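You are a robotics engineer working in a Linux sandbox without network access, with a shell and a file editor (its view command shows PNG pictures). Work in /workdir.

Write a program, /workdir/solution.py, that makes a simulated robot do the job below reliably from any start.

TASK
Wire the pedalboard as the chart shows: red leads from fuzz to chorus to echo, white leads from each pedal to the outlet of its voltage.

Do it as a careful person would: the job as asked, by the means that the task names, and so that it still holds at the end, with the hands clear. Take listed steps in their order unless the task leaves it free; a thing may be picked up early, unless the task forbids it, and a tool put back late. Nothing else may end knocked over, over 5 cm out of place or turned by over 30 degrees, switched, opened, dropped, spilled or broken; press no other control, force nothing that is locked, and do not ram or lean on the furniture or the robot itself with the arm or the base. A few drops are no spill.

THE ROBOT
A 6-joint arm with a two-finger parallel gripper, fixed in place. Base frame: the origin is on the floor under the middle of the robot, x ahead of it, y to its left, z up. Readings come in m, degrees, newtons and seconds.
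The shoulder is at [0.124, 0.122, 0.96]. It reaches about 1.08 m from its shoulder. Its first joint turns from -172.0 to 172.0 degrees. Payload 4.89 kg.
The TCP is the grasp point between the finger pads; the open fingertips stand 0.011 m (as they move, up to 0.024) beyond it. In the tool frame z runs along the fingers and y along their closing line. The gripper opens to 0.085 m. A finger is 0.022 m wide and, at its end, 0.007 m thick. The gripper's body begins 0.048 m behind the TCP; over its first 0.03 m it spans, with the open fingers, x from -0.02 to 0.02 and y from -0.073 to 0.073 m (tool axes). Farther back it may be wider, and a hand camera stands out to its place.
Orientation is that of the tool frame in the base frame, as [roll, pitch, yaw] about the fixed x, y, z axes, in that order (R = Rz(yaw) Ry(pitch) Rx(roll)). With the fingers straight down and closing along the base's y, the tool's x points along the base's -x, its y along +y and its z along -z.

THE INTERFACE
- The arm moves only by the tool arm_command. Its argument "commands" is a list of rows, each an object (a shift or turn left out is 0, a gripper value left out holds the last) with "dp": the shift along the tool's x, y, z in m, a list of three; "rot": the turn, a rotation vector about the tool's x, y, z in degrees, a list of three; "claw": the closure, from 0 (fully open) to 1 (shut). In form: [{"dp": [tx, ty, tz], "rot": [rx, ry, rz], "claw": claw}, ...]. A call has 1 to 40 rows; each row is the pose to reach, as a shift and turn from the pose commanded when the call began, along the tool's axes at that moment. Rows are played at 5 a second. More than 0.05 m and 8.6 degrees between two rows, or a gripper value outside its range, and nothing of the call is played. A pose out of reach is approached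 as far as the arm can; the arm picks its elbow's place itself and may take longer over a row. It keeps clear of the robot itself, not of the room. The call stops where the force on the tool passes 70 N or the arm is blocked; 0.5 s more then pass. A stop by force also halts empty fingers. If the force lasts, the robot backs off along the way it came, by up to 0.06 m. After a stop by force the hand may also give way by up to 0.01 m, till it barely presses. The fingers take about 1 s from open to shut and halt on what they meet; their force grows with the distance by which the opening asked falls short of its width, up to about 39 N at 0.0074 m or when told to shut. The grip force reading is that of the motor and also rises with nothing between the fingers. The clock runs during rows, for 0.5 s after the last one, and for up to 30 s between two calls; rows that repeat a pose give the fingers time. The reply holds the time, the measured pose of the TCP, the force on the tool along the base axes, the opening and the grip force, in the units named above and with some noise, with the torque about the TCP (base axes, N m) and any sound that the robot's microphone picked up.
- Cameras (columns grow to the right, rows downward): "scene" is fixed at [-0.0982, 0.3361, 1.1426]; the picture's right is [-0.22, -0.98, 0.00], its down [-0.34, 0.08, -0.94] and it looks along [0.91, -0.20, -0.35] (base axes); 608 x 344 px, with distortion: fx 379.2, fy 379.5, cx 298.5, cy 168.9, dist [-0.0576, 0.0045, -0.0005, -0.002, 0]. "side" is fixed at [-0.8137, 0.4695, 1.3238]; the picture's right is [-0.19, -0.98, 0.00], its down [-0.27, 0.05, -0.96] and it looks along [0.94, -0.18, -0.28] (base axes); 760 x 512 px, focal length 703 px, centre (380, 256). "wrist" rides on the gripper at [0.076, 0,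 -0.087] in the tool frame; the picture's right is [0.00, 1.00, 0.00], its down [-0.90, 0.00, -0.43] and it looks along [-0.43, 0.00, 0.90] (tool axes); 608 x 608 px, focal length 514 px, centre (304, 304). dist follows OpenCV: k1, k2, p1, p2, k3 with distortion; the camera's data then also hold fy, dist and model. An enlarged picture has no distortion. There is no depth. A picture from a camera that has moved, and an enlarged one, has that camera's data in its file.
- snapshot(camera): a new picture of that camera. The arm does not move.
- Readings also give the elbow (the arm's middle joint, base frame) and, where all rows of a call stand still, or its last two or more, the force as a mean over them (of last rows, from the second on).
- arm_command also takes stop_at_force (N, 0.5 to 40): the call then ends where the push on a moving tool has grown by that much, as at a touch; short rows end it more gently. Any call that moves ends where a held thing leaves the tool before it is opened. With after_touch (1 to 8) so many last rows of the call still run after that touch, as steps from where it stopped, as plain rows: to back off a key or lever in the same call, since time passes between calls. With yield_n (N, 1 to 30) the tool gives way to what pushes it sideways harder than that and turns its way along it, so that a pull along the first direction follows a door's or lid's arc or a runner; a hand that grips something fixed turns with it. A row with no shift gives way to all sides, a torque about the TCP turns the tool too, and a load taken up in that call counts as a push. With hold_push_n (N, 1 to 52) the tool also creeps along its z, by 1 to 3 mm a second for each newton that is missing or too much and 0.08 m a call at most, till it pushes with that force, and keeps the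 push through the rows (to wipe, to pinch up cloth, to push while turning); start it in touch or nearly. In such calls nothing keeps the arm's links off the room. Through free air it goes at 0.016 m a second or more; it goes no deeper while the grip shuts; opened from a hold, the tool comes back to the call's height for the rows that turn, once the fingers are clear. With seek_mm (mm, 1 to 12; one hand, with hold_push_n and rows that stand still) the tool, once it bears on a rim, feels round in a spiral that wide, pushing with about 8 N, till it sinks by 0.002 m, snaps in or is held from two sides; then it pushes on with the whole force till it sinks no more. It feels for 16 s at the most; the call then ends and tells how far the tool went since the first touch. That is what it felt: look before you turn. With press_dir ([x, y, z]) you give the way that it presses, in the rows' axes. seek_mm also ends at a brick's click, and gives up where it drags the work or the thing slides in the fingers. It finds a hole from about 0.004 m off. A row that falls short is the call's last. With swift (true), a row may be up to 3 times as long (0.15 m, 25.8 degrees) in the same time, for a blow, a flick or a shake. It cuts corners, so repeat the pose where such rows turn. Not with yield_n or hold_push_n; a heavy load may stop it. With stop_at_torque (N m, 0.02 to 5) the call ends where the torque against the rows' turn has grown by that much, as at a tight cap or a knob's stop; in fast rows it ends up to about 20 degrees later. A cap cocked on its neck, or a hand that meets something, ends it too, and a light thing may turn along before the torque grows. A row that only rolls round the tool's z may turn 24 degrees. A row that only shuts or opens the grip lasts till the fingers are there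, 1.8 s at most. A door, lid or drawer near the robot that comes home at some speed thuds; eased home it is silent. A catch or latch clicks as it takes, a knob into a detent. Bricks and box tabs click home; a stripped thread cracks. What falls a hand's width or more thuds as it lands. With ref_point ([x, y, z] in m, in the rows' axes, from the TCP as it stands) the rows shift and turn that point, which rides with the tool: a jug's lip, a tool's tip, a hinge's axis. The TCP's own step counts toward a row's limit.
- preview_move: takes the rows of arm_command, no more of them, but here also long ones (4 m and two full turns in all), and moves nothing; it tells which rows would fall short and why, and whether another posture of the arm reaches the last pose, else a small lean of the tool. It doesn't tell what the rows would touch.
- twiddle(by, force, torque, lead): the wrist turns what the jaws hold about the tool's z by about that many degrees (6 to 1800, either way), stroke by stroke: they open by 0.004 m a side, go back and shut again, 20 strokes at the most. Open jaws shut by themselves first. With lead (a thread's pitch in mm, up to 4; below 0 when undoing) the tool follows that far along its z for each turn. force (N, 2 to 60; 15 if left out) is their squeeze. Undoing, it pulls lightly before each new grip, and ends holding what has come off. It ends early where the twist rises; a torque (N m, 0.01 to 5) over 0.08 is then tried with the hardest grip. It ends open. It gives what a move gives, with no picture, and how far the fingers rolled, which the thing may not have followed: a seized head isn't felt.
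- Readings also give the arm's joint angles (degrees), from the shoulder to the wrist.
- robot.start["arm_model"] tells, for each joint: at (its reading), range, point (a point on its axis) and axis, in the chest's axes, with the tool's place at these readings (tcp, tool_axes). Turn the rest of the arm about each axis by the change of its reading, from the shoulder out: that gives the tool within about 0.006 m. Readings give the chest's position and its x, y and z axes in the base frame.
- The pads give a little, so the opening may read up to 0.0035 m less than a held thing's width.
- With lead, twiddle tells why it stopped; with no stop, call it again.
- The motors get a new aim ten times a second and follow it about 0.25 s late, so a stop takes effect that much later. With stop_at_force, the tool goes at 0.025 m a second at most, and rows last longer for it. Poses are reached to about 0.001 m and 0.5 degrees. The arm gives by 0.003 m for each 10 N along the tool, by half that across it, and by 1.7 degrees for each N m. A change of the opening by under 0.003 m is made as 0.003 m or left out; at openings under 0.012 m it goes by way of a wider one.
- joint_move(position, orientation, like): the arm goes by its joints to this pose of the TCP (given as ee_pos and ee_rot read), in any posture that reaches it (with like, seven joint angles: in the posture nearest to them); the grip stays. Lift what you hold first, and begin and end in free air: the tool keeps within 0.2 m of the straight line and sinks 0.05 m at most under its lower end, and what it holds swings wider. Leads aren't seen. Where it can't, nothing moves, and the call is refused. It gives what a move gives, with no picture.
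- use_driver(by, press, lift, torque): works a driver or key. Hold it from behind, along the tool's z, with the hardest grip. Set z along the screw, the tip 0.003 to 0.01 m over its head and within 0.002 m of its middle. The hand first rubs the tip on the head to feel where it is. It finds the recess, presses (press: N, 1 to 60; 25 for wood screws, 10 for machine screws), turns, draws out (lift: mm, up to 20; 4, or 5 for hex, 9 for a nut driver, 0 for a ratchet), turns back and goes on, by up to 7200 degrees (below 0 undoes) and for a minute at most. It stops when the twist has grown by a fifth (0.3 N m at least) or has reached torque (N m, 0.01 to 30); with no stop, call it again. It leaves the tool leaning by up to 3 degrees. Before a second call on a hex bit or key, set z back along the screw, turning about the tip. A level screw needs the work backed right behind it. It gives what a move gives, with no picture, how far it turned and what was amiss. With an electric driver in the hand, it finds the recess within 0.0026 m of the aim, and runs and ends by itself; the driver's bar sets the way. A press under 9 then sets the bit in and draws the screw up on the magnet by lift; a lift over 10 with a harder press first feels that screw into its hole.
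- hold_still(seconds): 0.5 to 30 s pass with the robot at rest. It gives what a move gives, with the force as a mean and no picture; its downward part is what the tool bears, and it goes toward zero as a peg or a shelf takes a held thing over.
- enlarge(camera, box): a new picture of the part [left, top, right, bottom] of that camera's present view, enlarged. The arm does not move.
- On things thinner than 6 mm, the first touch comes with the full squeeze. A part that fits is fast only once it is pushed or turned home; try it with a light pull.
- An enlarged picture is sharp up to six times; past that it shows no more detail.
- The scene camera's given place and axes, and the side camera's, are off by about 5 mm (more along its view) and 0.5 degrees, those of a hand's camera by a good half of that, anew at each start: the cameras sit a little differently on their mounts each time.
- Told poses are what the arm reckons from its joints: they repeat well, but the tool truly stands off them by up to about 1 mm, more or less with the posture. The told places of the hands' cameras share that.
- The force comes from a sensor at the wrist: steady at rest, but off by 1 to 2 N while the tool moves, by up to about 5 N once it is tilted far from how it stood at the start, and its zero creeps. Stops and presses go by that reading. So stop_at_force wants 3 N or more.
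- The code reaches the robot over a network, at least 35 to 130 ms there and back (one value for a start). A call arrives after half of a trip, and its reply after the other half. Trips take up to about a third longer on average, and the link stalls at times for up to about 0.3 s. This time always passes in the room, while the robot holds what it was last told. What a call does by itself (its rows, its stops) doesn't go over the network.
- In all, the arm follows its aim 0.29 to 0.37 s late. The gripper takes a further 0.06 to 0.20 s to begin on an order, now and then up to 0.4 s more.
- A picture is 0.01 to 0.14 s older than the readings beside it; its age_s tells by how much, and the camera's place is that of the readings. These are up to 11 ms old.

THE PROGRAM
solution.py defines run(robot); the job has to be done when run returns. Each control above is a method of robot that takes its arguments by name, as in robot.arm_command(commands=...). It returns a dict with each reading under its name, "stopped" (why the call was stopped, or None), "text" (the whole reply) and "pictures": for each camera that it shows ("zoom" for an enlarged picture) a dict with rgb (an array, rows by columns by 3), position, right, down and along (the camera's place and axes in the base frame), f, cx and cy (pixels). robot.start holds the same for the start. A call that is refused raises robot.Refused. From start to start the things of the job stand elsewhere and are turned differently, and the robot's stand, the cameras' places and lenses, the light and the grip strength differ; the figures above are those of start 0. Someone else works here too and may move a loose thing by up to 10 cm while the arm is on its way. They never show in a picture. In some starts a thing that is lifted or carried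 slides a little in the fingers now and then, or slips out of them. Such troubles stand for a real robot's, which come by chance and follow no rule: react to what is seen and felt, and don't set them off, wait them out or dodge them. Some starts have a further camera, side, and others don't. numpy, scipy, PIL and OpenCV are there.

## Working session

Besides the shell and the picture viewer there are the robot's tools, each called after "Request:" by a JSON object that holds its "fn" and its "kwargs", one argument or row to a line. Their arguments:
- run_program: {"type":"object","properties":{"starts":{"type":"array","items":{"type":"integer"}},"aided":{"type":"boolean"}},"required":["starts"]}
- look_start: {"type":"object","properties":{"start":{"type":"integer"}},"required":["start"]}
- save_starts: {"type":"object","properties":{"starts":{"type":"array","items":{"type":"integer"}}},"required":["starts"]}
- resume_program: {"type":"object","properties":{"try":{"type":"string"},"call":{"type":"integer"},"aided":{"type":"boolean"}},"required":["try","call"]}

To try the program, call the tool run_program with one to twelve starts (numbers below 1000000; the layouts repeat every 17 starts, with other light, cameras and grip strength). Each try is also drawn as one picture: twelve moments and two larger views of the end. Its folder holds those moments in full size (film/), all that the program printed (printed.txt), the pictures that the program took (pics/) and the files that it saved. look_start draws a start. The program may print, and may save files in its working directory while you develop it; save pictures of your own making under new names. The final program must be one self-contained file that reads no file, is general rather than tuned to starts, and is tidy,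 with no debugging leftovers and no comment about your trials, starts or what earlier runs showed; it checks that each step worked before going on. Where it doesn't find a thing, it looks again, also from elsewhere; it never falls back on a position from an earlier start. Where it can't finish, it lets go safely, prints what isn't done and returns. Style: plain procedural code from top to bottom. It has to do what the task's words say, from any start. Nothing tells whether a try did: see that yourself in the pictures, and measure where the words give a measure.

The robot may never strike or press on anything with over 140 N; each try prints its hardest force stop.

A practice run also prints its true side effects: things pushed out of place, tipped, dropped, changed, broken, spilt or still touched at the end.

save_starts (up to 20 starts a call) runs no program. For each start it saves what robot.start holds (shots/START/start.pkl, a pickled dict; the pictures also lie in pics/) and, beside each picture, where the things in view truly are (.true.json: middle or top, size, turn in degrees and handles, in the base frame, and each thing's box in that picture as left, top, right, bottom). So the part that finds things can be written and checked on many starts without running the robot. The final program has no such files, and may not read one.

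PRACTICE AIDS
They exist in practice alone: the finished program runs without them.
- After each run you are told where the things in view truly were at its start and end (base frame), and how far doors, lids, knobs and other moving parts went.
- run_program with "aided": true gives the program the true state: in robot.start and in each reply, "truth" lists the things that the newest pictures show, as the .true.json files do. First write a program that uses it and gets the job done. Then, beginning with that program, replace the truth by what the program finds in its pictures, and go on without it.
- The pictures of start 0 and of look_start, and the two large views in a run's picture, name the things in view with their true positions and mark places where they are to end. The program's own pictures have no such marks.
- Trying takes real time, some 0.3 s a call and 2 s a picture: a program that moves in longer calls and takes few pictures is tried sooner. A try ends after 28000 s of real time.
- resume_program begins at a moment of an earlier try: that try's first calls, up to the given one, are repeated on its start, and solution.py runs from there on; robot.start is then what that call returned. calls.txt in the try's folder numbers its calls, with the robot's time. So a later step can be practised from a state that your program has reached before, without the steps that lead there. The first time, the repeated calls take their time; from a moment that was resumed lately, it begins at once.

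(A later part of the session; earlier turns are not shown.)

```bash
cd /workdir && cat src/p3_board.py src/p4_leads.py
```

```text
# ---------------------------------------------------------------- the pedalboard

def fit_outlines(views, board):
    """Shift and turn the board till the three pedals' outlines cover their colours in the views."""
    pictures = [(view, pedal_colours(view.rgb)) for view in views]
    corners = np.array(list(itertools.product((-0.055, 0.055), (0.0, 0.13), (0.022, BOX_TOP))))

    def moved(change):
        return Record(yaw=board.yaw + change[2], origin=from_board(board, [change[0], change[1], 0]))

    def cover(change):
        total = 0.0
        for (view, colours), (k, box) in itertools.product(pictures, enumerate(("fuzz", "chorus", "echo"))):
            outline = project(view, from_board(moved(change), corners + [BOXES[box], 0, 0]))
            mask = np.zeros(colours.shape[:2], np.uint8)
            cv2.fillConvexPoly(mask, cv2.convexHull(np.int32(outline * 16)), 1, shift=4)
            total += colours[..., k][mask > 0].sum() - 0.15 * np.count_nonzero(mask)
        return total

    best = np.zeros(3)
    for size in (0.02, 0.01, 0.005, 0.002):
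        steps = np.vstack([np.zeros(3), np.eye(3), -np.eye(3)]) * [size, size, 200 * size]
        for _ in range(6):
            choice = int(np.argmax([cover(best + step) for step in steps]))
            best = best + steps[choice]
            if choice == 0:
                break
    return moved(best)


def roundness(patch, cell, radius):
    """For each place in the patch: how much of the disc round it is made of concentric rings."""
    reach = int(radius / cell)
    ring = (np.hypot(*np.mgrid[-reach:reach + 1, -reach:reach + 1]) * cell / 0.0005).astype(int)
    rings = [np.float32(ring == k) for k in range(int(radius / 0.0005))]
    patch = np.sqrt(patch.astype(np.float32))
    sums = [cv2.filter2D(patch, -1, kernel) for kernel in rings]
    disc = sum(rings)
    flat = sum(sums) ** 2 / disc.sum()
    explained = sum(total ** 2 / kernel.sum() for total, kernel in zip(sums, rings)) - flat
    spread = cv2.filter2D(patch ** 2, -1, disc) - flat
    return explained.sum(-1) / (spread.sum(-1) + 0.05 * disc.sum())


def peak(scores, near, reach):
    """Highest score within reach of the cell near, and its place to a fraction of a cell."""
    low = np.maximum(np.array(near) - reach, 1)
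    high = np.minimum(np.array(near) + reach + 1, np.array(scores.shape) - 1)
    part = scores[low[0]:high[0], low[1]:high[1]]
    row, column = np.unravel_index(part.argmax(), part.shape) + low
    place = []
    for index, (a, b, c) in ((row, scores[row - 1:row + 2, column]), (column, scores[row, column - 1:column + 2])):
        place.append(index + np.clip(0.5 * (a - c) / min(a - 2 * b + c, -1e-9), -0.5, 0.5))
    return float(scores[row, column]), place


def spot_jacks(job, picture, box, doubt, radius=0.0095):
    """Where the picture shows the empty jacks of this box, as (picture, jack, pixel) sightings."""
    board, view, cell = job.board, make_view(picture, job.mount), 0.00025
    rim = doubt + radius + 0.003
    xs = BOXES[box] + np.arange(-JACK_PITCH - rim, JACK_PITCH + rim, cell)
    zs = JACK_HEIGHT + np.arange(-rim, rim, cell)
    grid = plane(board.origin, board_axes(board)[:, 0], UP, xs, zs)
    scores = roundness(sample(view.rgb, project(view, grid)), cell, radius)
    offsets = {(box, k): round((k + 1) * JACK_PITCH / cell) for k in (-1, 0, 1) if (box, k) not in job.seated}
    widened = cv2.dilate(scores, np.ones((5, 5)))
    together = sum((np.roll(widened, -offset, axis=1) for offset in offsets.values()), np.zeros(scores.shape))
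    row, column = np.rint(peak(together, [int(rim / cell)] * 2, int(doubt / cell))[1]).astype(int)
    sightings = []
    for jack, offset in offsets.items():
        score, (z, x) = peak(scores, [row, column + offset], 8)
        if score > 0.35:
            sightings.append((picture, jack, project(view, from_board(board, [xs[0] + x * cell, 0, zs[0] + z * cell]))))
    return sightings


def adjust(job, sightings):
    """Fit the board's place and, till the wiring begins, the hand camera's seat. Returns the usual miss in pixels."""
    board, seat_doubt = job.board, np.repeat([0.003, 0.004], 3) * (0.01 if job.wires else 1)
    seat_guess = job.mount * bool(job.wires)

    def moved(x):
        return Record(origin=board.origin + x[:3], yaw=board.yaw + np.degrees(x[3]))

    def misses(x):
        views = {id(picture): make_view(picture, x[4:]) for picture, _, _ in sightings}
        gaps = [project(views[id(picture)], from_board(moved(x), jack_place(jack))) - pixel
                for picture, jack, pixel in sightings]
        return np.r_[np.ravel(gaps), (x[4:] - seat_guess) / seat_doubt,
                     (moved(x).origin[2] - BENCH_HEIGHT) / 0.0007, x[3] / 0.05]

    fit = least_squares(misses, np.r_[np.zeros(4), job.mount], x_scale=0.001)
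    fit = least_squares(misses, fit.x, loss="soft_l1", x_scale=0.001)
    job.board, job.mount = moved(fit.x), fit.x[4:]
    return float(np.median(np.abs(fit.fun[:2 * len(sightings)])))


def label(job, picture, jack):
    """The lettering over a jack, as a small grey picture."""
    view = make_view(picture, job.mount)
    grid = plane(from_board(job.board, jack_place(jack)), board_axes(job.board)[:, 0], UP,
                 np.arange(-0.016, 0.016, 0.0003), np.arange(0.009, 0.023, 0.0003))
    return sample(view.rgb, project(view, grid)).min(-1).astype(np.float32)


def survey_faces(job):
    """Look at each box's face from close by and refine the board. Returns the labels that were read."""
    shots, sightings = [], []
    tours = [("chorus", 0, 28, 0.29), ("echo", 22, 30, 0.20), ("chorus", -30, 15, 0.18), ("chorus", 0, 32, 0.19),
             ("supply", 30, 15, 0.18), ("supply", 0, 32, 0.19), ("fuzz", -22, 30, 0.20)]
    for box, turn, pitch, distance in tours:
        target = from_board(job.board, jack_place((box, 0)))
        poses = [camera_pose(target, distance, job.board.yaw + turn * share, pitch - less)
                 for less in (0, 10, -10) for share in (1, 0, -1)]
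        pose = next((pose for pose in poses if reachable(job, *pose)), None)
        if pose is not None:
            travel(job, pose, opening=0.085, height=0.12)
            shots.append((look(job).picture, box))
            sightings += spot_jacks(job, *shots[-1], 0.014 if sightings or job.wires else 0.03)
            if len(sightings) >= 2:
                adjust(job, sightings)
    for doubt in (0.014, 0.004):
        sightings = [sighting for shot in shots for sighting in spot_jacks(job, *shot, doubt)]
        if len({jack[0] for _, jack, _ in sightings}) < 2 or adjust(job, sightings) > 1.5:
            raise Trouble("the jacks are not where the pedals seem to be")
    job.tops = None
    return {(box, k): label(job, picture, (box, k)) for picture, box in shots for k in (-1, 0, 1)}


def find_board(job, closely):
    """Find the pedalboard with the fixed camera or by sweeping the hand camera, and measure it closely if asked."""
    for bearing in (None, 15, -25, 55, -65):
        views = [make_view(job.robot.snapshot(camera="scene")["pictures"]["scene"])]
        if bearing is not None:
            travel(job, (0.5 * heading(bearing) + UP * (BENCH_HEIGHT + 0.5), (bearing, 0, 0)), opening=0.085)
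            views.append(look(job))
        board = find_board_roughly(views)
        for _ in range(3):
            if board is None:
                break
            travel(job, overhead_pose(job, board, 0.0), opening=0.085)
            view = look(job)
            before, board = board, find_board_roughly([view])
            if board is not None and np.linalg.norm(board.origin - before.origin) < 0.08:
                board.origin[2] = job.board.origin[2] if job.wires else BENCH_HEIGHT
                job.board = fit_outlines([view], board)
                try:
                    return survey_faces(job) if closely else None
                except Trouble as trouble:
                    print(trouble)
                    break
    raise Trouble("the pedalboard was not found")


def follow_board(job, views):
    """Where the board stands, by the pattern of its boxes' tops as first seen; None if that is not found near by."""
    board, cell, corner = job.board, 0.0008, np.array([-0.285, 0.003])
    grid = plane(board.origin + BOX_TOP * UP, *board_axes(board).T[:2],
                 np.arange(corner[0], -corner[0], cell), np.arange(corner[1], 0.05, cell))
    greys = [np.log(np.float32(view.rgb).mean(-1) + 20) for view in views]
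    tops = sum(sample(grey - cv2.GaussianBlur(grey, (0, 0), 10), project(view, grid)) for view, grey in zip(views, greys))
    job.tops = tops if job.tops is None else job.tops
    warp = np.eye(2, 3, dtype=np.float32)
    try:
        for blur in (6, 2.5, 0.8):
            match, warp = cv2.findTransformECC(*[cv2.GaussianBlur(image, (0, 0), blur) for image in (job.tops, tops)],
                                               warp, cv2.MOTION_EUCLIDEAN, (3, 40, 1e-5), None, 1)
    except cv2.error:
        return None
    shift = corner + cell * (warp @ np.r_[-corner / cell, 1])
    turn = np.degrees(np.arctan2(warp[1, 0], warp[0, 0]))
    return Record(origin=from_board(board, np.r_[shift, 0]), yaw=board.yaw + turn) if match > 0.6 else None


def plan_wiring(labels):
    """The wires to lay, each a colour and two jacks, from the labels: OUT to the next IN, like voltage to like."""
    if len(labels) < len(JACKS):
        raise Trouble("not all labels could be read")
    pedals = ("fuzz", "chorus", "echo")

    def width(jack):
        ink = labels[jack][4:-4].max(0)
        return np.ptp(np.nonzero(ink > (ink.min() + ink.max()) / 2)[0])

    def likeness(pedal, k):
        return cv2.matchTemplate(labels["supply", k], labels[pedal, 0][3:-3, 4:-4], cv2.TM_CCOEFF_NORMED).max()

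    out = {pedal: max((-1, 1), key=lambda k: width((pedal, k))) for pedal in pedals}
    outlets = max(itertools.permutations((-1, 0, 1)), key=lambda order: sum(map(likeness, pedals, order)))
    outlet = dict(zip(pedals, outlets))
    return ([Record(colour="red", jacks=[(a, out[a]), (b, -out[b])]) for a, b in zip(pedals, pedals[1:])]
            + [Record(colour="white", jacks=[(pedal, 0), ("supply", outlet[pedal])]) for pedal in pedals[::-1]])


# ---------------------------------------------------------------- the leads

def bench_map(board, views, centre, size, cell):
    """Views taken from one spot, redrawn as one view straight down, with masks of the red and white leads."""
    axes = board_axes(board) * [1, -1, -1]
    position = np.mean([view.position for view in views], axis=0)
    corner = np.r_[centre[:2], board.origin[2] + 0.005] - axes[:, :2] @ size / 2
    grid = plane(corner, axes[:, 0], axes[:, 1], np.arange(0, size[0], cell), np.arange(0, size[1], cell))
    local = (corner - position) @ axes
    top = Record(position=position, axes=axes, f=local[2] / cell, centre=-local[:2] / cell, k1=0.0, cell=cell)
    blocked = np.zeros(grid.shape[:2], np.uint8)
    corners = from_board(board, list(itertools.product((-0.292, 0.292), (-0.002, 0.15), (0.0, 0.022)))
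                         + list(itertools.product((-0.27, 0.27), (-0.002, 0.13), (BOX_TOP + 0.002,))))
    cv2.fillConvexPoly(blocked, cv2.convexHull(np.int32(project(top, corners))), 1)
    top.rgb, inside = np.zeros(grid.shape, np.uint8), np.zeros(grid.shape[:2], np.float32)
    ratio = np.ones(grid.shape[:2], np.float32)
    for view in views:
        pixels = project(view, grid)
        rgb = sample(view.rgb, pixels)
        margin = np.minimum(pixels, np.array(view.rgb.shape[1::-1]) - 1 - pixels).min(-1).astype(np.float32)
        pale = cv2.GaussianBlur(rgb.min(-1), (0, 0), 0.6)
        usable = (margin > 0) & (blocked == 0) & (redness(rgb) < 0.2)
        ground = np.where(usable, pale, np.median(pale[usable]) if usable.any() else 1).astype(np.uint8)
        ground = cv2.medianBlur(ground, int(0.02 / cell) * 2 + 1)
        better = margin > inside
        top.rgb[better], inside[better] = rgb[better], margin[better]
        ratio[better] = (pale / np.maximum(ground, 40.0))[better]
    top.seen = (inside > 1) & (blocked == 0)
    rise = ratio - 1
    crest = cv2.dilate(rise, square(0.002, cell))
    edges = cv2.dilate(cv2.morphologyEx(cv2.GaussianBlur(rise, (0, 0), 0.0005 / cell), cv2.MORPH_GRADIENT,
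                                        square(0.0007, cell)), square(0.006, cell))
    white = np.clip((rise - 0.07) / (np.clip(crest, 0.28, 0.9) - 0.07), 0, 1) * np.clip(edges / 0.06 - 1, 0, 1)
    top.masks = {"red": np.float32(redness(top.rgb)), "white": np.float32(white)}
    top.clutter = np.float32((np.maximum(*top.masks.values()) > 0.5) & top.seen)
    return top


def square(reach, cell):
    return np.ones((round(reach / cell) * 2 + 1,) * 2, np.uint8)


def redness(rgb):
    red, green, blue = cv2.split(cv2.GaussianBlur(rgb, (0, 0), 0.6).astype(np.float32))
    return np.clip(((red - green - np.maximum(green - blue, 0)) / (red + 15) - 0.12) / 0.45, 0, 1)


def plug_pattern(colour):
    """Points in a plug's own plane, and weights that add up to 1 where a mask shows just that plug."""
    lead = LEADS[colour]
    x, y = np.mgrid[-0.036:0.03:0.001, -0.0105:0.0106:0.00075].reshape(2, -1)
    y_off, front = np.abs(y), x - lead.half
    parts = [((np.abs(x) < lead.half) & (y_off < lead.radius), 0.8),
             ((x < -lead.half) & (x > -lead.back - 0.008) & (y_off < lead.cable), 0.2),
             ((np.abs(x) < lead.half) & (y_off > lead.radius) & (y_off < lead.radius + 0.003), -0.3),
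             ((x < -lead.half - 0.002) & (x > -lead.back) & (y_off > 0.005) & (y_off < 0.008), -0.12),
             ((front > 0) & (front < 0.007) & (y_off < lead.radius) & (y_off > 0.003 * (colour == "white")), -0.3),
             ((front > 0.012) & (front < 0.017) & (y_off < 0.003), -0.12)]
    weights = sum(part * share / max(part.sum(), 1) for part, share in parts)
    return np.c_[x, y][weights != 0], weights[weights != 0]


def fit_plug(top, colour, place, yaw, reach):
    """The plug that fits the mask best near this place and heading."""
    points, weights = plug_pattern(colour)
    lead, sight = LEADS[colour], place - top.position
    bulge = np.sqrt(np.maximum(lead.radius ** 2 - points[:, 1] ** 2, 0)) * abs(sight @ heading(yaw) / sight[2])
    points[:, 0] += bulge * np.clip(points[:, 0] / lead.half, -1, 1)
    points[:, 1] *= np.hypot(1, sight @ heading(yaw + 90) / sight[2])
    best = np.array([place[0], place[1], yaw])
    for size in (reach, reach / 2, reach / 4, reach / 8, reach / 16):
        tries = best + np.array(list(itertools.product((0, -1, 1), repeat=3))) * [size, size, 3000 * size]
        ahead = np.array([heading(angle) for angle in tries[:, 2]])[:, None]
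        spots = (np.c_[tries[:, :2], np.full(len(tries), place[2])][:, None]
                 + points[:, :1] * ahead + points[:, 1:] * np.cross(UP, ahead))
        scores = np.minimum(1.4 * sample(top.masks[colour], project(top, spots)), 1) @ weights
        best = tries[scores.argmax()]
    return Record(colour=colour, place=np.r_[best[:2], place[2]], yaw=wrap(best[2]), score=float(scores.max()), jack=None)


def find_plugs(top, board, colour, ghosts=()):
    """The likely loose plugs of one colour, best first. ghosts are places where what looks like one isn't."""
    coarse = 0.0014
    mask = cv2.resize(np.minimum(1.4 * top.masks[colour], 1) * top.seen, None, fx=top.cell / coarse,
                      fy=top.cell / coarse, interpolation=cv2.INTER_AREA)
    points, weights = plug_pattern(colour)
    yaws, scores = np.arange(0, 360, 10), []
    for yaw in yaws:
        spots = (points[:, :1] * heading(yaw) + points[:, 1:] * heading(yaw + 90)) @ top.axes[:, :2]
        kernel = np.zeros((57, 57), np.float32)
        np.add.at(kernel, tuple(np.rint(spots[:, ::-1] / coarse + 28).astype(int).T), weights)
        scores.append(cv2.filter2D(mask, -1, kernel, borderType=cv2.BORDER_CONSTANT))
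    best, which, plugs = np.max(scores, axis=0), np.argmax(scores, axis=0), []
    for ghost in ghosts:
        cv2.circle(best, np.int32(project(top, ghost) * top.cell / coarse).tolist(), 8, 0, -1)
    for _ in range(2 * LEADS[colour].count + 6):
        row, column = np.unravel_index(best.argmax(), best.shape)
        if best[row, column] < 0.42:
            break
        cv2.circle(best, (int(column), int(row)), 6, 0, -1)
        place = unproject(top, (np.array([column, row]) + 0.5) * coarse / top.cell - 0.5,
                          board.origin[2] + LEADS[colour].radius)
        plugs.append(fit_plug(top, colour, place, yaws[which[row, column]], 0.002))
    kept = []
    for plug in sorted(plugs, key=lambda plug: -plug.score):
        gaps = [plug.place - other.place for other in kept]
        if plug.score > 0.5 and all(abs(gap @ heading(other.yaw)) > 1.6 * LEADS[colour].half
                                    or abs(gap @ heading(other.yaw + 90)) > 0.009 for gap, other in zip(gaps, kept)):
            kept.append(plug)
    return kept


def unproject(view, pixel, height):
    sight = view.axes @ np.r_[(pixel - view.centre) / view.f, 1]
    return view.position + sight * (height - view.position[2]) / sight[2]


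def seated_plug(board, colour, jack):
    return Record(colour=colour, place=from_board(board, jack_place(jack) - [0, LEADS[colour].half, 0]),
                  yaw=board.yaw, score=1.0, jack=jack)


def cable_root(plug):
    return plug.place - LEADS[plug.colour].back * heading(plug.yaw)


def trace(top, board, plug, ends, length):
    """Follow the cable out of a plug. Returns {index of an end: (cost, path)}, under None how far it shows."""
    lead, stride = LEADS[plug.colour], 0.004
    other = top.masks["white" if plug.colour == "red" else "red"]
    own = cv2.GaussianBlur(top.masks[plug.colour], (0, 0), 0.0007 / top.cell)
    likely = np.where(top.seen, np.maximum(own, 0.6 * cv2.dilate(other, np.ones((3, 3)))), 0.35).astype(np.float32)
    turns = np.array([-24, -16, -10, -6, -3, 0, 3, 6, 10, 16, 24.0])
    floor, root = board.origin[2] + lead.cable, cable_root(plug)
    places = root + np.array([-0.001, 0, 0.001])[:, None] * heading(plug.yaw + 90)
    yaws, costs = np.full(3, plug.yaw + 180), np.zeros(3)
    history, best_costs, arrivals = [(places, None)], [0.0], {}
    for count in range(1, int(length / stride) + 10):
        fall = min(count * stride / (DROOP if plug.jack else 0.03), 1)
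        height = root[2] + (floor - root[2]) * fall ** 2 * (3 - 2 * fall)
        parents = np.repeat(np.arange(len(yaws)), len(turns))
        yaws = (yaws[:, None] + turns).ravel()
        drop = np.clip(height - places[0, 2], -0.9 * stride, 0.9 * stride)
        run = np.sqrt(stride ** 2 - drop ** 2)
        ahead = np.c_[run * np.cos(np.radians(yaws)), run * np.sin(np.radians(yaws)), np.full(len(yaws), drop)]
        places = places[parents] + ahead
        shown = sample(likely, project(top, np.stack([places, places - ahead / 2], axis=1)))
        costs = (costs[:, None] + (turns / 9) ** 2).ravel() + 4 * ((1 - shown) ** 2).sum(1)
        order = np.argsort(costs)
        order = order[costs[order] < costs[order[0]] + 45]
        keys = (np.floor(places[order, :2] / 0.0009) @ [1e7, 1e3]) + np.floor(yaws[order] % 360 / 3)
        order = order[np.sort(np.unique(keys, return_index=True)[1])][:700]
        places, yaws, costs = places[order], yaws[order], costs[order]
        history.append((places, parents[order]))
        best_costs.append(costs[0])
        for index, end in enumerate(ends):
            if end is plug or count * stride < 0.6 * length:
                continue
            gap = (cable_root(end) - places)[:, :2]
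            along, aside = gap @ heading(end.yaw)[:2], gap @ heading(end.yaw + 90)[:2]
            surplus = (count * stride + along - length) / (0.008 if plug.jack else 0.003)
            total = (costs + (aside / 0.001) ** 2 + (wrap(yaws - end.yaw) / 12) ** 2 + 8 * np.log1p(surplus ** 2 / 4)
                     + (best_costs[-1] / count + 0.3) * max(length / stride - count, 0)
                     + 1e4 * ((along < 0) | (along > stride)))
            if total.min() < arrivals.get(index, (500,))[0]:
                arrivals[index] = (total.min(), count, total.argmin())
    lost = np.nonzero(np.array(best_costs[6:]) - best_costs[:-6] > 22)[0]
    arrivals[None] = (0.0, lost[0] + 2 if len(lost) else int(length / stride), 0)
    paths = {}
    for index, (cost, count, state) in arrivals.items():
        path = []
        for places, parents in history[count::-1]:
            path.append(places[state])
            state = None if parents is None else parents[state]
        paths[index] = (cost, np.array(path[::-1]))
    return paths


def pair_plugs(top, board, colour, seated, loose, wanted):
    """Sort the plugs of one colour into leads: records of two plugs, the path between them and a margin of trust.

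    seated are plugs whose other end is still loose; where their cable can't be followed, they take a plug that is
    left over. An end that is not found is None."""
    lost, length = 170.0, LEADS[colour].length
    plugs = seated + loose[:2 * wanted - len(seated) + 3]
    traces = [trace(top, board, plug, plugs, length) for plug in plugs]
    links = {}
    for a, b in itertools.permutations(range(len(plugs)), 2):
        ways = [(*traces[a][b], True)] if b in traces[a] else []
        if plugs[a].jack and plugs[b].score > 0.7 and np.linalg.norm(cable_root(plugs[a]) - cable_root(plugs[b])) < length:
            ways.append((lost - 35, traces[b][None][1][::-1], False))
        if ways and not plugs[b].jack:
            cost, path, whole = min(ways, key=lambda way: way[0])
            cost += 80 * (2 - plugs[a].score - plugs[b].score)
            if (b, a) not in links or cost < links[b, a].cost:
                links.pop((b, a), None)
                links[a, b] = Record(plugs=[plugs[a], plugs[b]], cost=cost, path=path, whole=whole)
    for a, plug in enumerate(plugs):
        links[a, None] = Record(plugs=[plug, None], cost=lost + 80 * (1 - plug.score), path=traces[a][None][1], whole=False)
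    choices = []
    for count in range(wanted + 1):
        for choice in itertools.combinations(links, count):
            used = [index for link in choice for index in link if index is not None]
            if len(set(used)) == len(used) and set(range(len(seated))) <= set(used):
                choices.append((sum(links[link].cost for link in choice) + (wanted - count) * (lost + 40), choice))
    least, best = min(choices, key=lambda choice: choice[0])
    for link in best:
        links[link].margin = min((cost for cost, choice in choices if link not in choice), default=np.inf) - least
    return [links[link] for link in best]
```

```bash
cd /workdir && cat tmp/dev.py tmp/m.py tmp/mk.py tmp/t11.py; ls runs | tail -30; ls runs/017_start26 | head -80
```

```text
# ---- development logging
import pickle as _pk, time as _time
np.set_printoptions(suppress=True)
_log = []
def _p(*a): open('moves.txt', 'a').write(' '.join(map(str, a)) + '\n')
_print = print
def print(*a): _print(*a); _p(*a)
def _tb(job, p): return np.round(to_board(job.board, p) * 1000).astype(int).tolist()
def _wrap(name, before=None, after=None):
    real = globals()[name]
    def spy(*a, **k):
        if before: before(*a, **k)
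        r = real(*a, **k)
        if after: after(r, *a, **k)
        return r
    globals()[name] = spy
_n = [0]
def _save(name, top, ends=(), job=None):
    im = top.rgb.copy()
    for e in ends:
        cv2.polylines(im, [np.int32(project(top, e.path))], False, (0, 0, 255), 1)
        cv2.arrowedLine(im, tuple(np.int32(project(top, e.place))), tuple(np.int32(project(top, e.place + 0.04 * heading(e.yaw)))), (0, 255, 0), 1)
    cv2.imwrite(f'{_n[0]:02d}{name}.jpg', im[:, :, ::-1])
def _bm(r, board, views, centre, size, cell):
    r.args = ((board.origin, board.yaw), [dict(v.picture) for v in views], centre, size, cell)
_wrap('bench_map', after=_bm)
def _sv(r, job):
    _n[0] += 1
    _p(f'--- round {_n[0]} t={job.reply["time_s"]}')
    _save('s', r)
    _pk.dump(dict(args=r.args, mount=job.mount, seated=dict(job.seated), wires=[(w.colour, w.jacks) for w in job.wires], model=job.model, spoilt=list(job.spoilt), allowed=dict(job.allowed), wall=job.wall, snapped=set(job.snapped), tops=job.tops, stalls=job.stalls, ghosts=list(job.ghosts), board=(job.board.origin, job.board.yaw), truth=job.reply.get('truth')), open(f'{_n[0]:02d}s.pkl', 'wb'))
_wrap('survey', after=_sv)
def _cl(r, job, place, yaw, lean=0):
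    _n.append(0); _save(f'c{len(_n)}', r); _pk.dump(dict(args=r.args, mount=job.mount), open(f'{_n[0]:02d}c{len(_n)}.pkl', 'wb'))
_wrap('close_look', after=_cl)
def _le(r, job, top, wire):
    _save('s', top, r)
    _p('  ends', wire.jacks, [(_tb(job, e.place)[:2], round(e.yaw - job.board.yaw), e.found, round(min(e.margin, 999))) for e in r if e.jack == r[0].jack])
_wrap('loose_ends', after=_le)
_gaps = []
def _sg(r, top, board, colour, jack): _gaps.append(None if r > 1 else round(r * 1000, 1))
_wrap('seat_gap', after=_sg)
def _cs(r, job, top, closely): (print if closely or not r else _p)('  gaps', [g if g is None else float(g) for g in _gaps]); _gaps.clear()
_wrap('check_seats', after=_cs)
def _fb(r, job, views):
    if r is None: return
    d, t = (to_board(job.board, r.origin)[:2] * 1000).round(1), round(r.yaw - job.board.yaw, 2)
    (print if np.linalg.norm(d) > 1.2 or abs(t) > 0.3 else _p)('  board', d, t)
_wrap('adjust', after=lambda r, job, s: _p('  adjust', len(s), round(r, 2), (job.mount * 1000).round(1), job.board.origin.round(4)))
_wrap('follow_board', after=_fb)
_wrap('push_home', after=lambda r, job, lead, home, rest: (_p if job.snap and _f[0] < 19 else print)('    at', round(1000 * (job.place - home) @ heading(job.board.yaw), 1), (to_board(job.board, job.place) - to_board(job.board, home))[[0, 2]].round(4) * 1000, 'SNAP' if job.snap else 'NO SNAP', 'Fmax', _f[0]))
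_f = [0]
_wrap('enter', before=lambda *a: _f.__setitem__(0, 0))
_wrap('plug_in', before=lambda job, top, end, grip: print(_n[0], 'PLUG', *_tb(job, end.place)[:2], round(end.yaw - job.board.yaw), '>', *end.jack, 'm', round(min(end.margin, 999)), *(['tilt', round(end.tilt, 1), 'z', _tb(job, end.place)[2]] if end.tilt or _tb(job, end.place)[2] > 7 else [])))
_wrap('shift_lead', before=lambda job, top, end: print(_n[0], 'SHIFT', end.colour, *_tb(job, end.place)[:2], round(end.yaw - job.board.yaw)))
_wrap('open_pose', after=lambda r, job, top, end, g: r and print('   w', round(g.width * 1000), 'bare' if g.bare else '', *_tb(job, g.pose[0])[:2], g.pose[1].round(), '>', *_tb(job, r[0])[:2], round(r[1][0])))
_wrap('take', after=lambda r, job, grip: _p('   bench', round(1000 * r, 1), 'width', job.reply['grip_width'], job.reply['grip_force']))
_wrap('press_again', before=lambda job, jack, gap: print(_n[0], 'PRESS', jack, gap))
def _nt(r, job, reply):
    heard = [l for l in reply.get('text', '').split('\n') if l.startswith('heard') or 'since the first' in l]
    st = reply.get('stopped')
    _log.append(f"{reply['time_s']} {(to_board(job.board, job.place) * 1000).round(1) if job.board else ''} {job.angles.round(1)} F{(np.array(reply['force']) @ board_axes(job.board)).round(1) if job.board else ''} w{reply['grip_width']} {heard} {(st or '')[:70]}")
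    open('moves.txt', 'a').write(_log[-1] + '\n')
    _f[0] = max(_f[0], round(float(np.linalg.norm(reply['force']))))
    if [h for h in heard if h != 'heard: snap'] or (st and job.held and to_board(job.board, job.place)[2] > 0.036) or (st and 'force' not in st): print('    ', reply['time_s'], *_tb(job, job.place), 'w', reply['grip_width'], [h[-28:] for h in heard], (st or '')[8:50])
_wrap('note', after=_nt)
def _ca(r, job, *a):
    _n.append(0); cv2.imwrite(f'{_n[0]:02d}h{len(_n)}.jpg', look(job).rgb[:, :, ::-1])
_wrap('carry', after=_ca)
import sys,cv2,numpy as np,glob
run=sys.argv[1]; ims=[]
for n in sys.argv[2:]:
    f=sorted(glob.glob(f'runs/{run}/{n}*.jpg'))[0]; im=cv2.imread(f)
    if im.shape[1]>1000: im=im[110:580,130:1330]; im=cv2.resize(im,(800,313),interpolation=cv2.INTER_AREA)
    else:
        im=cv2.resize(im,(313,313),interpolation=cv2.INTER_AREA)
    cv2.putText(im,f.split('/')[-1][:-4],(5,20),0,0.7,(0,255,255),2); ims.append(im)
rows=[[]]
for im in ims:
    if sum(i.shape[1] for i in rows[-1])+im.shape[1]>1600: rows.append([])
    rows[-1].append(im)
cv2.imwrite('tmp/a.png',np.vstack([np.hstack(r+[np.zeros((313,1600-sum(i.shape[1] for i in r),3),np.uint8)]) for r in rows]))
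"""mk.py RUN ROUND [body.py]: solution.py that goes on from that round of that run"""
import sys,pickle,glob,re,numpy as np
run,n=sys.argv[1],int(sys.argv[2]); d=pickle.load(open(f'runs/{run}/{n:02d}s.pkl','rb'))
t=float(re.search(rf'--- round {n} t=([\d.]+)',open(f'runs/{run}/moves.txt').read())[1])
calls=[l.split() for l in open(f'runs/{run}/calls.txt')]
c=min((c for c in calls if c[-1]=='arm_command'),key=lambda c:abs(float(c[1])-t))
src=''.join(open(f).read() for f in sorted(glob.glob('src/p*.py')))+open('tmp/dev.py').read()
body=open(sys.argv[3]).read() if len(sys.argv)>3 else '    print(wire_board(job))\n'
model={k:(np.asarray(v).tolist()) for k,v in d['model'].items()}
src+=f'''

def run(robot):
    robot.start.setdefault("arm_model", {model!r})
    robot.start.setdefault("chest position", {model['chest']!r})
    robot.start["pictures"] = robot.snapshot(camera="wrist")["pictures"]
    job = new_job(robot)
    job.model = {model!r}; job.model["chest"] = np.array(job.model["chest"])
    job.mount = np.array({d['mount'].tolist()!r}); job.board = Record(origin=np.array({d['board'][0].tolist()!r}), yaw={float(d['board'][1])!r})
    job.seated = {d['seated']!r}; job.allowed = dict.fromkeys(job.seated, HOME_GAP); job.snapped = set(job.seated)
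    job.wall = {float(d.get('wall',0.44))!r}
    job.wires = [Record(colour=c, jacks=j) for c, j in {d['wires']!r}]
{body}'''
open('solution.py','w').write(src); print(run,'call',c[0])
import sys,pickle,glob,time
exec(''.join(open(f).read() for f in sorted(glob.glob('src/p*.py'))))
np.set_printoptions(suppress=True,linewidth=200)
def state(f):
    d=pickle.load(open(f,'rb')); a=d['args']; b=Record(origin=a[0][0],yaw=a[0][1])
    top=bench_map(b,[make_view(p,d['mount']) for p in a[1]],*a[2:])
    job=Record(board=b,wall=d.get('wall',0.46),mount=d['mount'],seated=d['seated'],wires=[Record(colour=c,jacks=j) for c,j in d['wires']],model=d['model'],spoilt=d['spoilt'],stalls=d.get('stalls',0),ghosts=d.get('ghosts',[]))
    job.solids=solids(job)
    return job,top
if __name__=='__main__':
  for f in sys.argv[1:]:
    job,top=state(f)
    wire=next((w for w in job.wires if not set(w.jacks)<=set(job.seated)),None)
    if wire is None: continue
    print(f,[(np.round(to_board(job.board,p.place)[:2]*1000).tolist(),round(p.score,2)) for p in find_plugs(top,job.board,wire.colour)])
    for e in loose_ends(job,top,wire): print('   ',np.round(to_board(job.board,e.place)[:2]*1000),round(e.yaw-job.board.yaw),e.found,round(min(e.margin,999)),e.jack,round(effort(job,top,e),2),plug_grip(job,top,e) is not None)
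008_start13
008_start15
008_start3
008_start4
008_start7
008_start9
009_start0
009_start12
010_start0
010_start12
011_start17
011_start18
011_start20
011_start29
012_start19
012_start21
012_start22
012_start23
012_start24
012_start37
013_start24
014_start24
015_start19
016_start37
017_start25
017_start26
017_start27
017_start28
017_start36
017_start40
01c2.jpg
01c2.pkl
01c3.jpg
01c3.pkl
01c4.jpg
01c4.pkl
01h5.jpg
01s.jpg
01s.pkl
02c6.jpg
02c6.pkl
02s.jpg
02s.pkl
03c7.jpg
03c7.pkl
03h8.jpg
03s.jpg
03s.pkl
04c9.jpg
04c9.pkl
04h10.jpg
04s.jpg
04s.pkl
05c11.jpg
05c11.pkl
05c12.jpg
05c12.pkl
05c13.jpg
05c13.pkl
05h14.jpg
05s.jpg
05s.pkl
06c15.jpg
06c15.pkl
06c16.jpg
06c16.pkl
06c17.jpg
06c17.pkl
06h18.jpg
06s.jpg
06s.pkl
07c19.jpg
07c19.pkl
07c20.jpg
07c20.pkl
07c21.jpg
07c21.pkl
07h22.jpg
07s.jpg
07s.pkl
08c23.jpg
08c23.pkl
08c24.jpg
08c24.pkl
08c25.jpg
08c25.pkl
08s.jpg
08s.pkl
09c26.jpg
09c26.pkl
09s.jpg
09s.pkl
10c27.jpg
10c27.pkl
10h28.jpg
10s.jpg
10s.pkl
11c29.jpg
11c29.pkl
11c30.jpg
11c30.pkl
11c31.jpg
11c31.pkl
11s.jpg
11s.pkl
12c32.jpg
12c32.pkl
12s.jpg
12s.pkl
13s.jpg
```

```bash
cd /workdir && ls runs; ls shots | head -30; ls tmp; cat > tmp/m2.py <<'E'
import sys,cv2,numpy as np,glob
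ims=[]
for n in sys.argv[1:]:
    f=sorted(glob.glob(f'runs/{n}*.jpg'))[0]; im=cv2.imread(f)
    if im.shape[1]>1000: im=im[110:580,130:1330]; im=cv2.resize(im,(800,313),interpolation=cv2.INTER_AREA)
    else: im=cv2.resize(im,(313,313),interpolation=cv2.INTER_AREA)
    cv2.putText(im,f[5:-4],(5,20),0,0.7,(0,255,255),2); ims.append(im)
rows=[[]]
for im in ims:
    if sum(i.shape[1] for i in rows[-1])+im.shape[1]>1600: rows.append([])
    rows[-1].append(im)
cv2.imwrite('tmp/a.png',np.vstack([np.hstack(r+[np.zeros((313,1600-sum(i.shape[1] for i in r),3),np.uint8)]) for r in rows]))
E
python3 tmp/m2.py 017_start25/01s 017_start26/01s 017_start27/01s 017_start28/01s 017_start36/01s 017_start40/01s 012_start21/01s 012_start22/01s 012_start24/01s 012_start37/01s
```

```text
002_start4
003_start2
004_start2
005_start2
006_start0
006_start1
006_start9
007_start5
007_start6
008_start0
008_start1
008_start10
008_start12
008_start13
008_start15
008_start3
008_start4
008_start7
008_start9
009_start0
009_start12
010_start0
010_start12
011_start17
011_start18
011_start20
011_start29
012_start19
012_start21
012_start22
012_start23
012_start24
012_start37
013_start24
014_start24
015_start19
016_start37
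017_start25
017_start26
017_start27
017_start28
017_start36
017_start40
0
1
10
11
12
13
14
15
16
2
3
4
5
6
7
8
9
a.png
b.png
b1.py
base.py
collect.py
dev.py
e1.py
e2.py
e3.py
exp1.py
geo.py
m.py
mk.py
mont.py
plug.png
plug2.png
sc.png
sd.png
show.py
src_v1
src_v2
sub.py
t1.py
t10.py
t11.py
t12.py
t13.py
t14.py
t15.py
t16.py
t17.py
t18.py
t2.py
t3.py
t4.py
t5.py
t6.py
t7.py
t8.py
t9.py
wr.png
```

View /workdir/tmp/a.png

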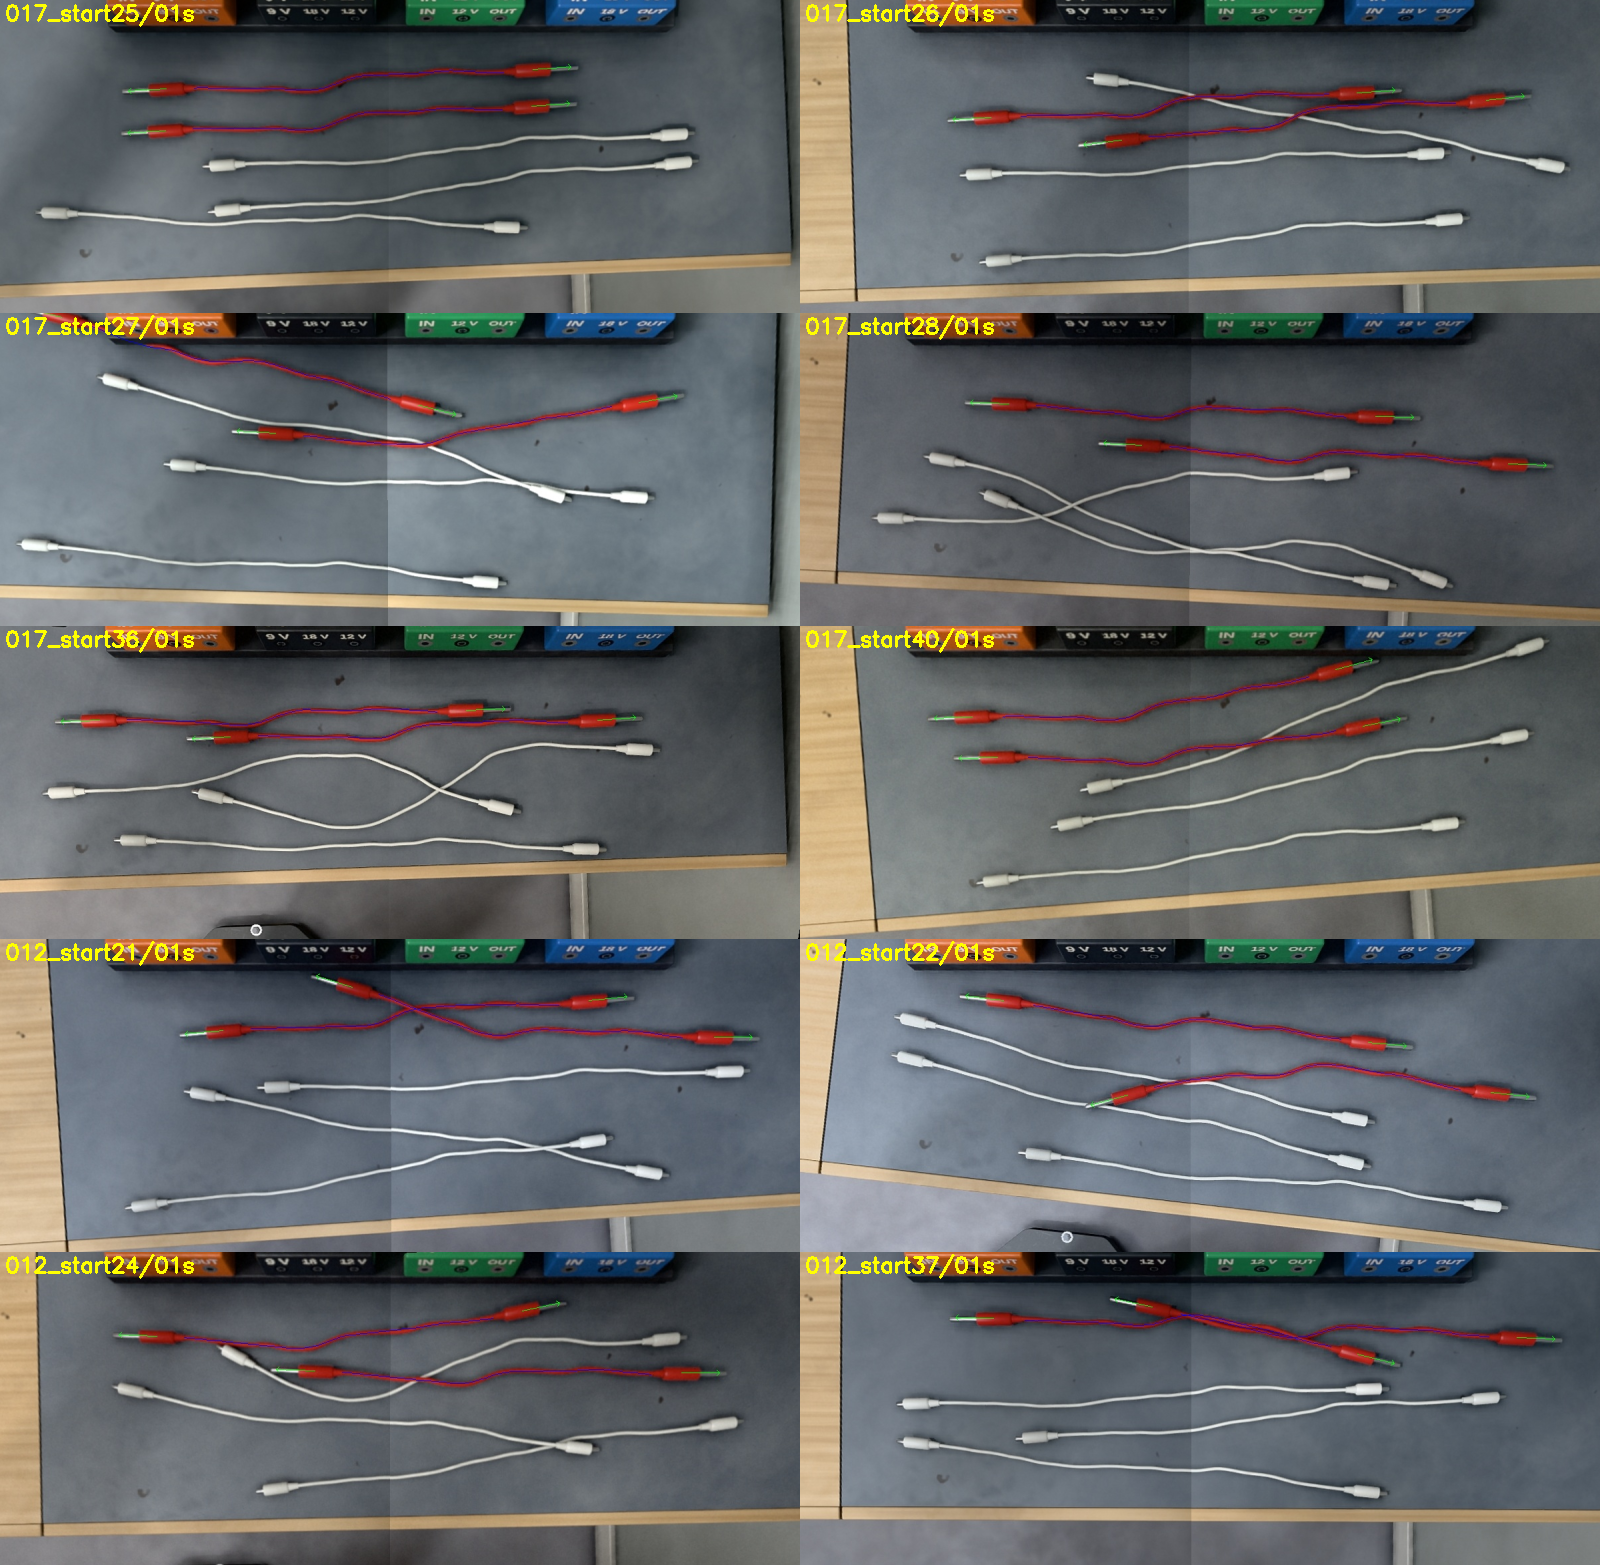

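```bash
cd /workdir && cut -c1-150 runs/017_start28/printed.txt | head -90; python3 tmp/m.py 017_start28 01s 02s 03s 04s 05s 06s 07s 08s 09s 10s
```

```text
1 PLUG -188 -62 88 > fuzz 1 m 155
2 SHIFT red 123 -109 -70
   w 13  123 -109 [-22.   0.   0.] > 120 -88 -22
3 PLUG 121 -91 -71 > chorus -1 m 47
4 PLUG -50 -106 85 > chorus 1 m 155
     213.8 7 -118 96 w 0.0124 [] in row 7: the force on the tool changed by
the lead was held back or lost on the way
5 PLUG 384 -126 -91 > echo -1 m 154
6 PLUG -52 -105 41 > chorus 1 m 153
     320.4 -21 -139 82 w 0.0128 [] in row 6: the force on the tool changed by
the lead was held back or lost on the way
the pedalboard has been moved
  board [ 2.2 -1.3] 0.03
7 SHIFT red -22 -98 37
   w 13  -26 -93 [86.  0.  0.] > -66 -74 131
8 PLUG -63 -78 51 > chorus 1 m 155
     407.0 -10 -124 112 w 0.0128 [] in row 9: the force on the tool changed by
the lead was held back or lost on the way
9 PLUG -26 -116 47 > chorus 1 m 152
     447.8 1 -137 55 w 0.0128 [] in row 3: the force on the tool changed by
the lead was held back or lost on the way
the pedalboard has been moved
  board [ 0.2 -1.2] -0.31
10 PLUG -25 -103 42 > chorus 1 m 153
     493.8 6 -133 83 w 0.0128 [] in row 6: the force on the tool changed by
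the lead was held back or lost on the way
the pedalboard has been moved
  board [ 0.9 -1.5] -0.65
11 SHIFT red 11 -67 29
   w 13  15 -75 [79. 24.  0.] > 114 -77 124
     541.7 108 -78 68 w 0.0128 [] in row 6: the force on the tool changed by
the pedalboard has been moved
  board [ 1.5 -1.7] -0.61
the plug is not where it seemed to be
the pedalboard has been moved
  board [-0.3 -0.1] -0.83
the plug is not where it seemed to be
14 SHIFT red 57 -15 6
   w 5 bare 72 -136 [75.  0.  0.] > 255 -196 75
the fingers did not come down on the bare bench
15 SHIFT red 57 -15 6
   w 5 bare 77 -152 [76.  0.  0.] > 280 -183 106
the fingers did not come down on the bare bench
the plug is not where it seemed to be
the plug is not where it seemed to be
18 SHIFT red 57 -15 6
   w 5 bare 72 -136 [75.  0.  0.] > 255 -196 75
the fingers did not come down on the bare bench
19 SHIFT red 57 -15 6
   w 5 bare 76 -151 [77.  0.  0.] > 280 -183 107
the fingers did not come down on the bare bench
20 SHIFT red 57 -16 6
   w 5 bare 83 -171 [-88.   0.   0.] > 295 -196 -58
the fingers did not come down on the bare bench
21 SHIFT red 57 -13 5
   w 5 bare 91 -180 [-69.   0.   0.] > 323 -169 -24
the fingers did not come down on the bare bench
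22 SHIFT red 57 -13 5
   w 5 bare 102 -187 [-49.   0.   0.] > 334 -166 -4
the fingers did not come down on the bare bench
23 SHIFT red 57 -13 5
   w 5 bare 114 -188 [-31.   0.   0.] > 331 -199 -1
the fingers did not come down on the bare bench
24 SHIFT red 60 -12 3
   w 5 bare 70 -133 [75.  0.  0.] > 249 -196 75
the fingers did not come down on the bare bench
25 SHIFT red 56 -13 6
   w 5 bare 73 -146 [76.  0.  0.] > 276 -199 91
the fingers did not come down on the bare bench
26 SHIFT red 58 -12 5
   w 5 bare 78 -160 [82.  0.  0.] > 287 -193 112
the fingers did not come down on the bare bench
Not done: [[('chorus', 1), ('echo', -1)], [('echo', 0), ('supply', 0)], [('chorus', 0), ('supply', 1)], [('fuzz', 0), ('supply', -1)]]
```

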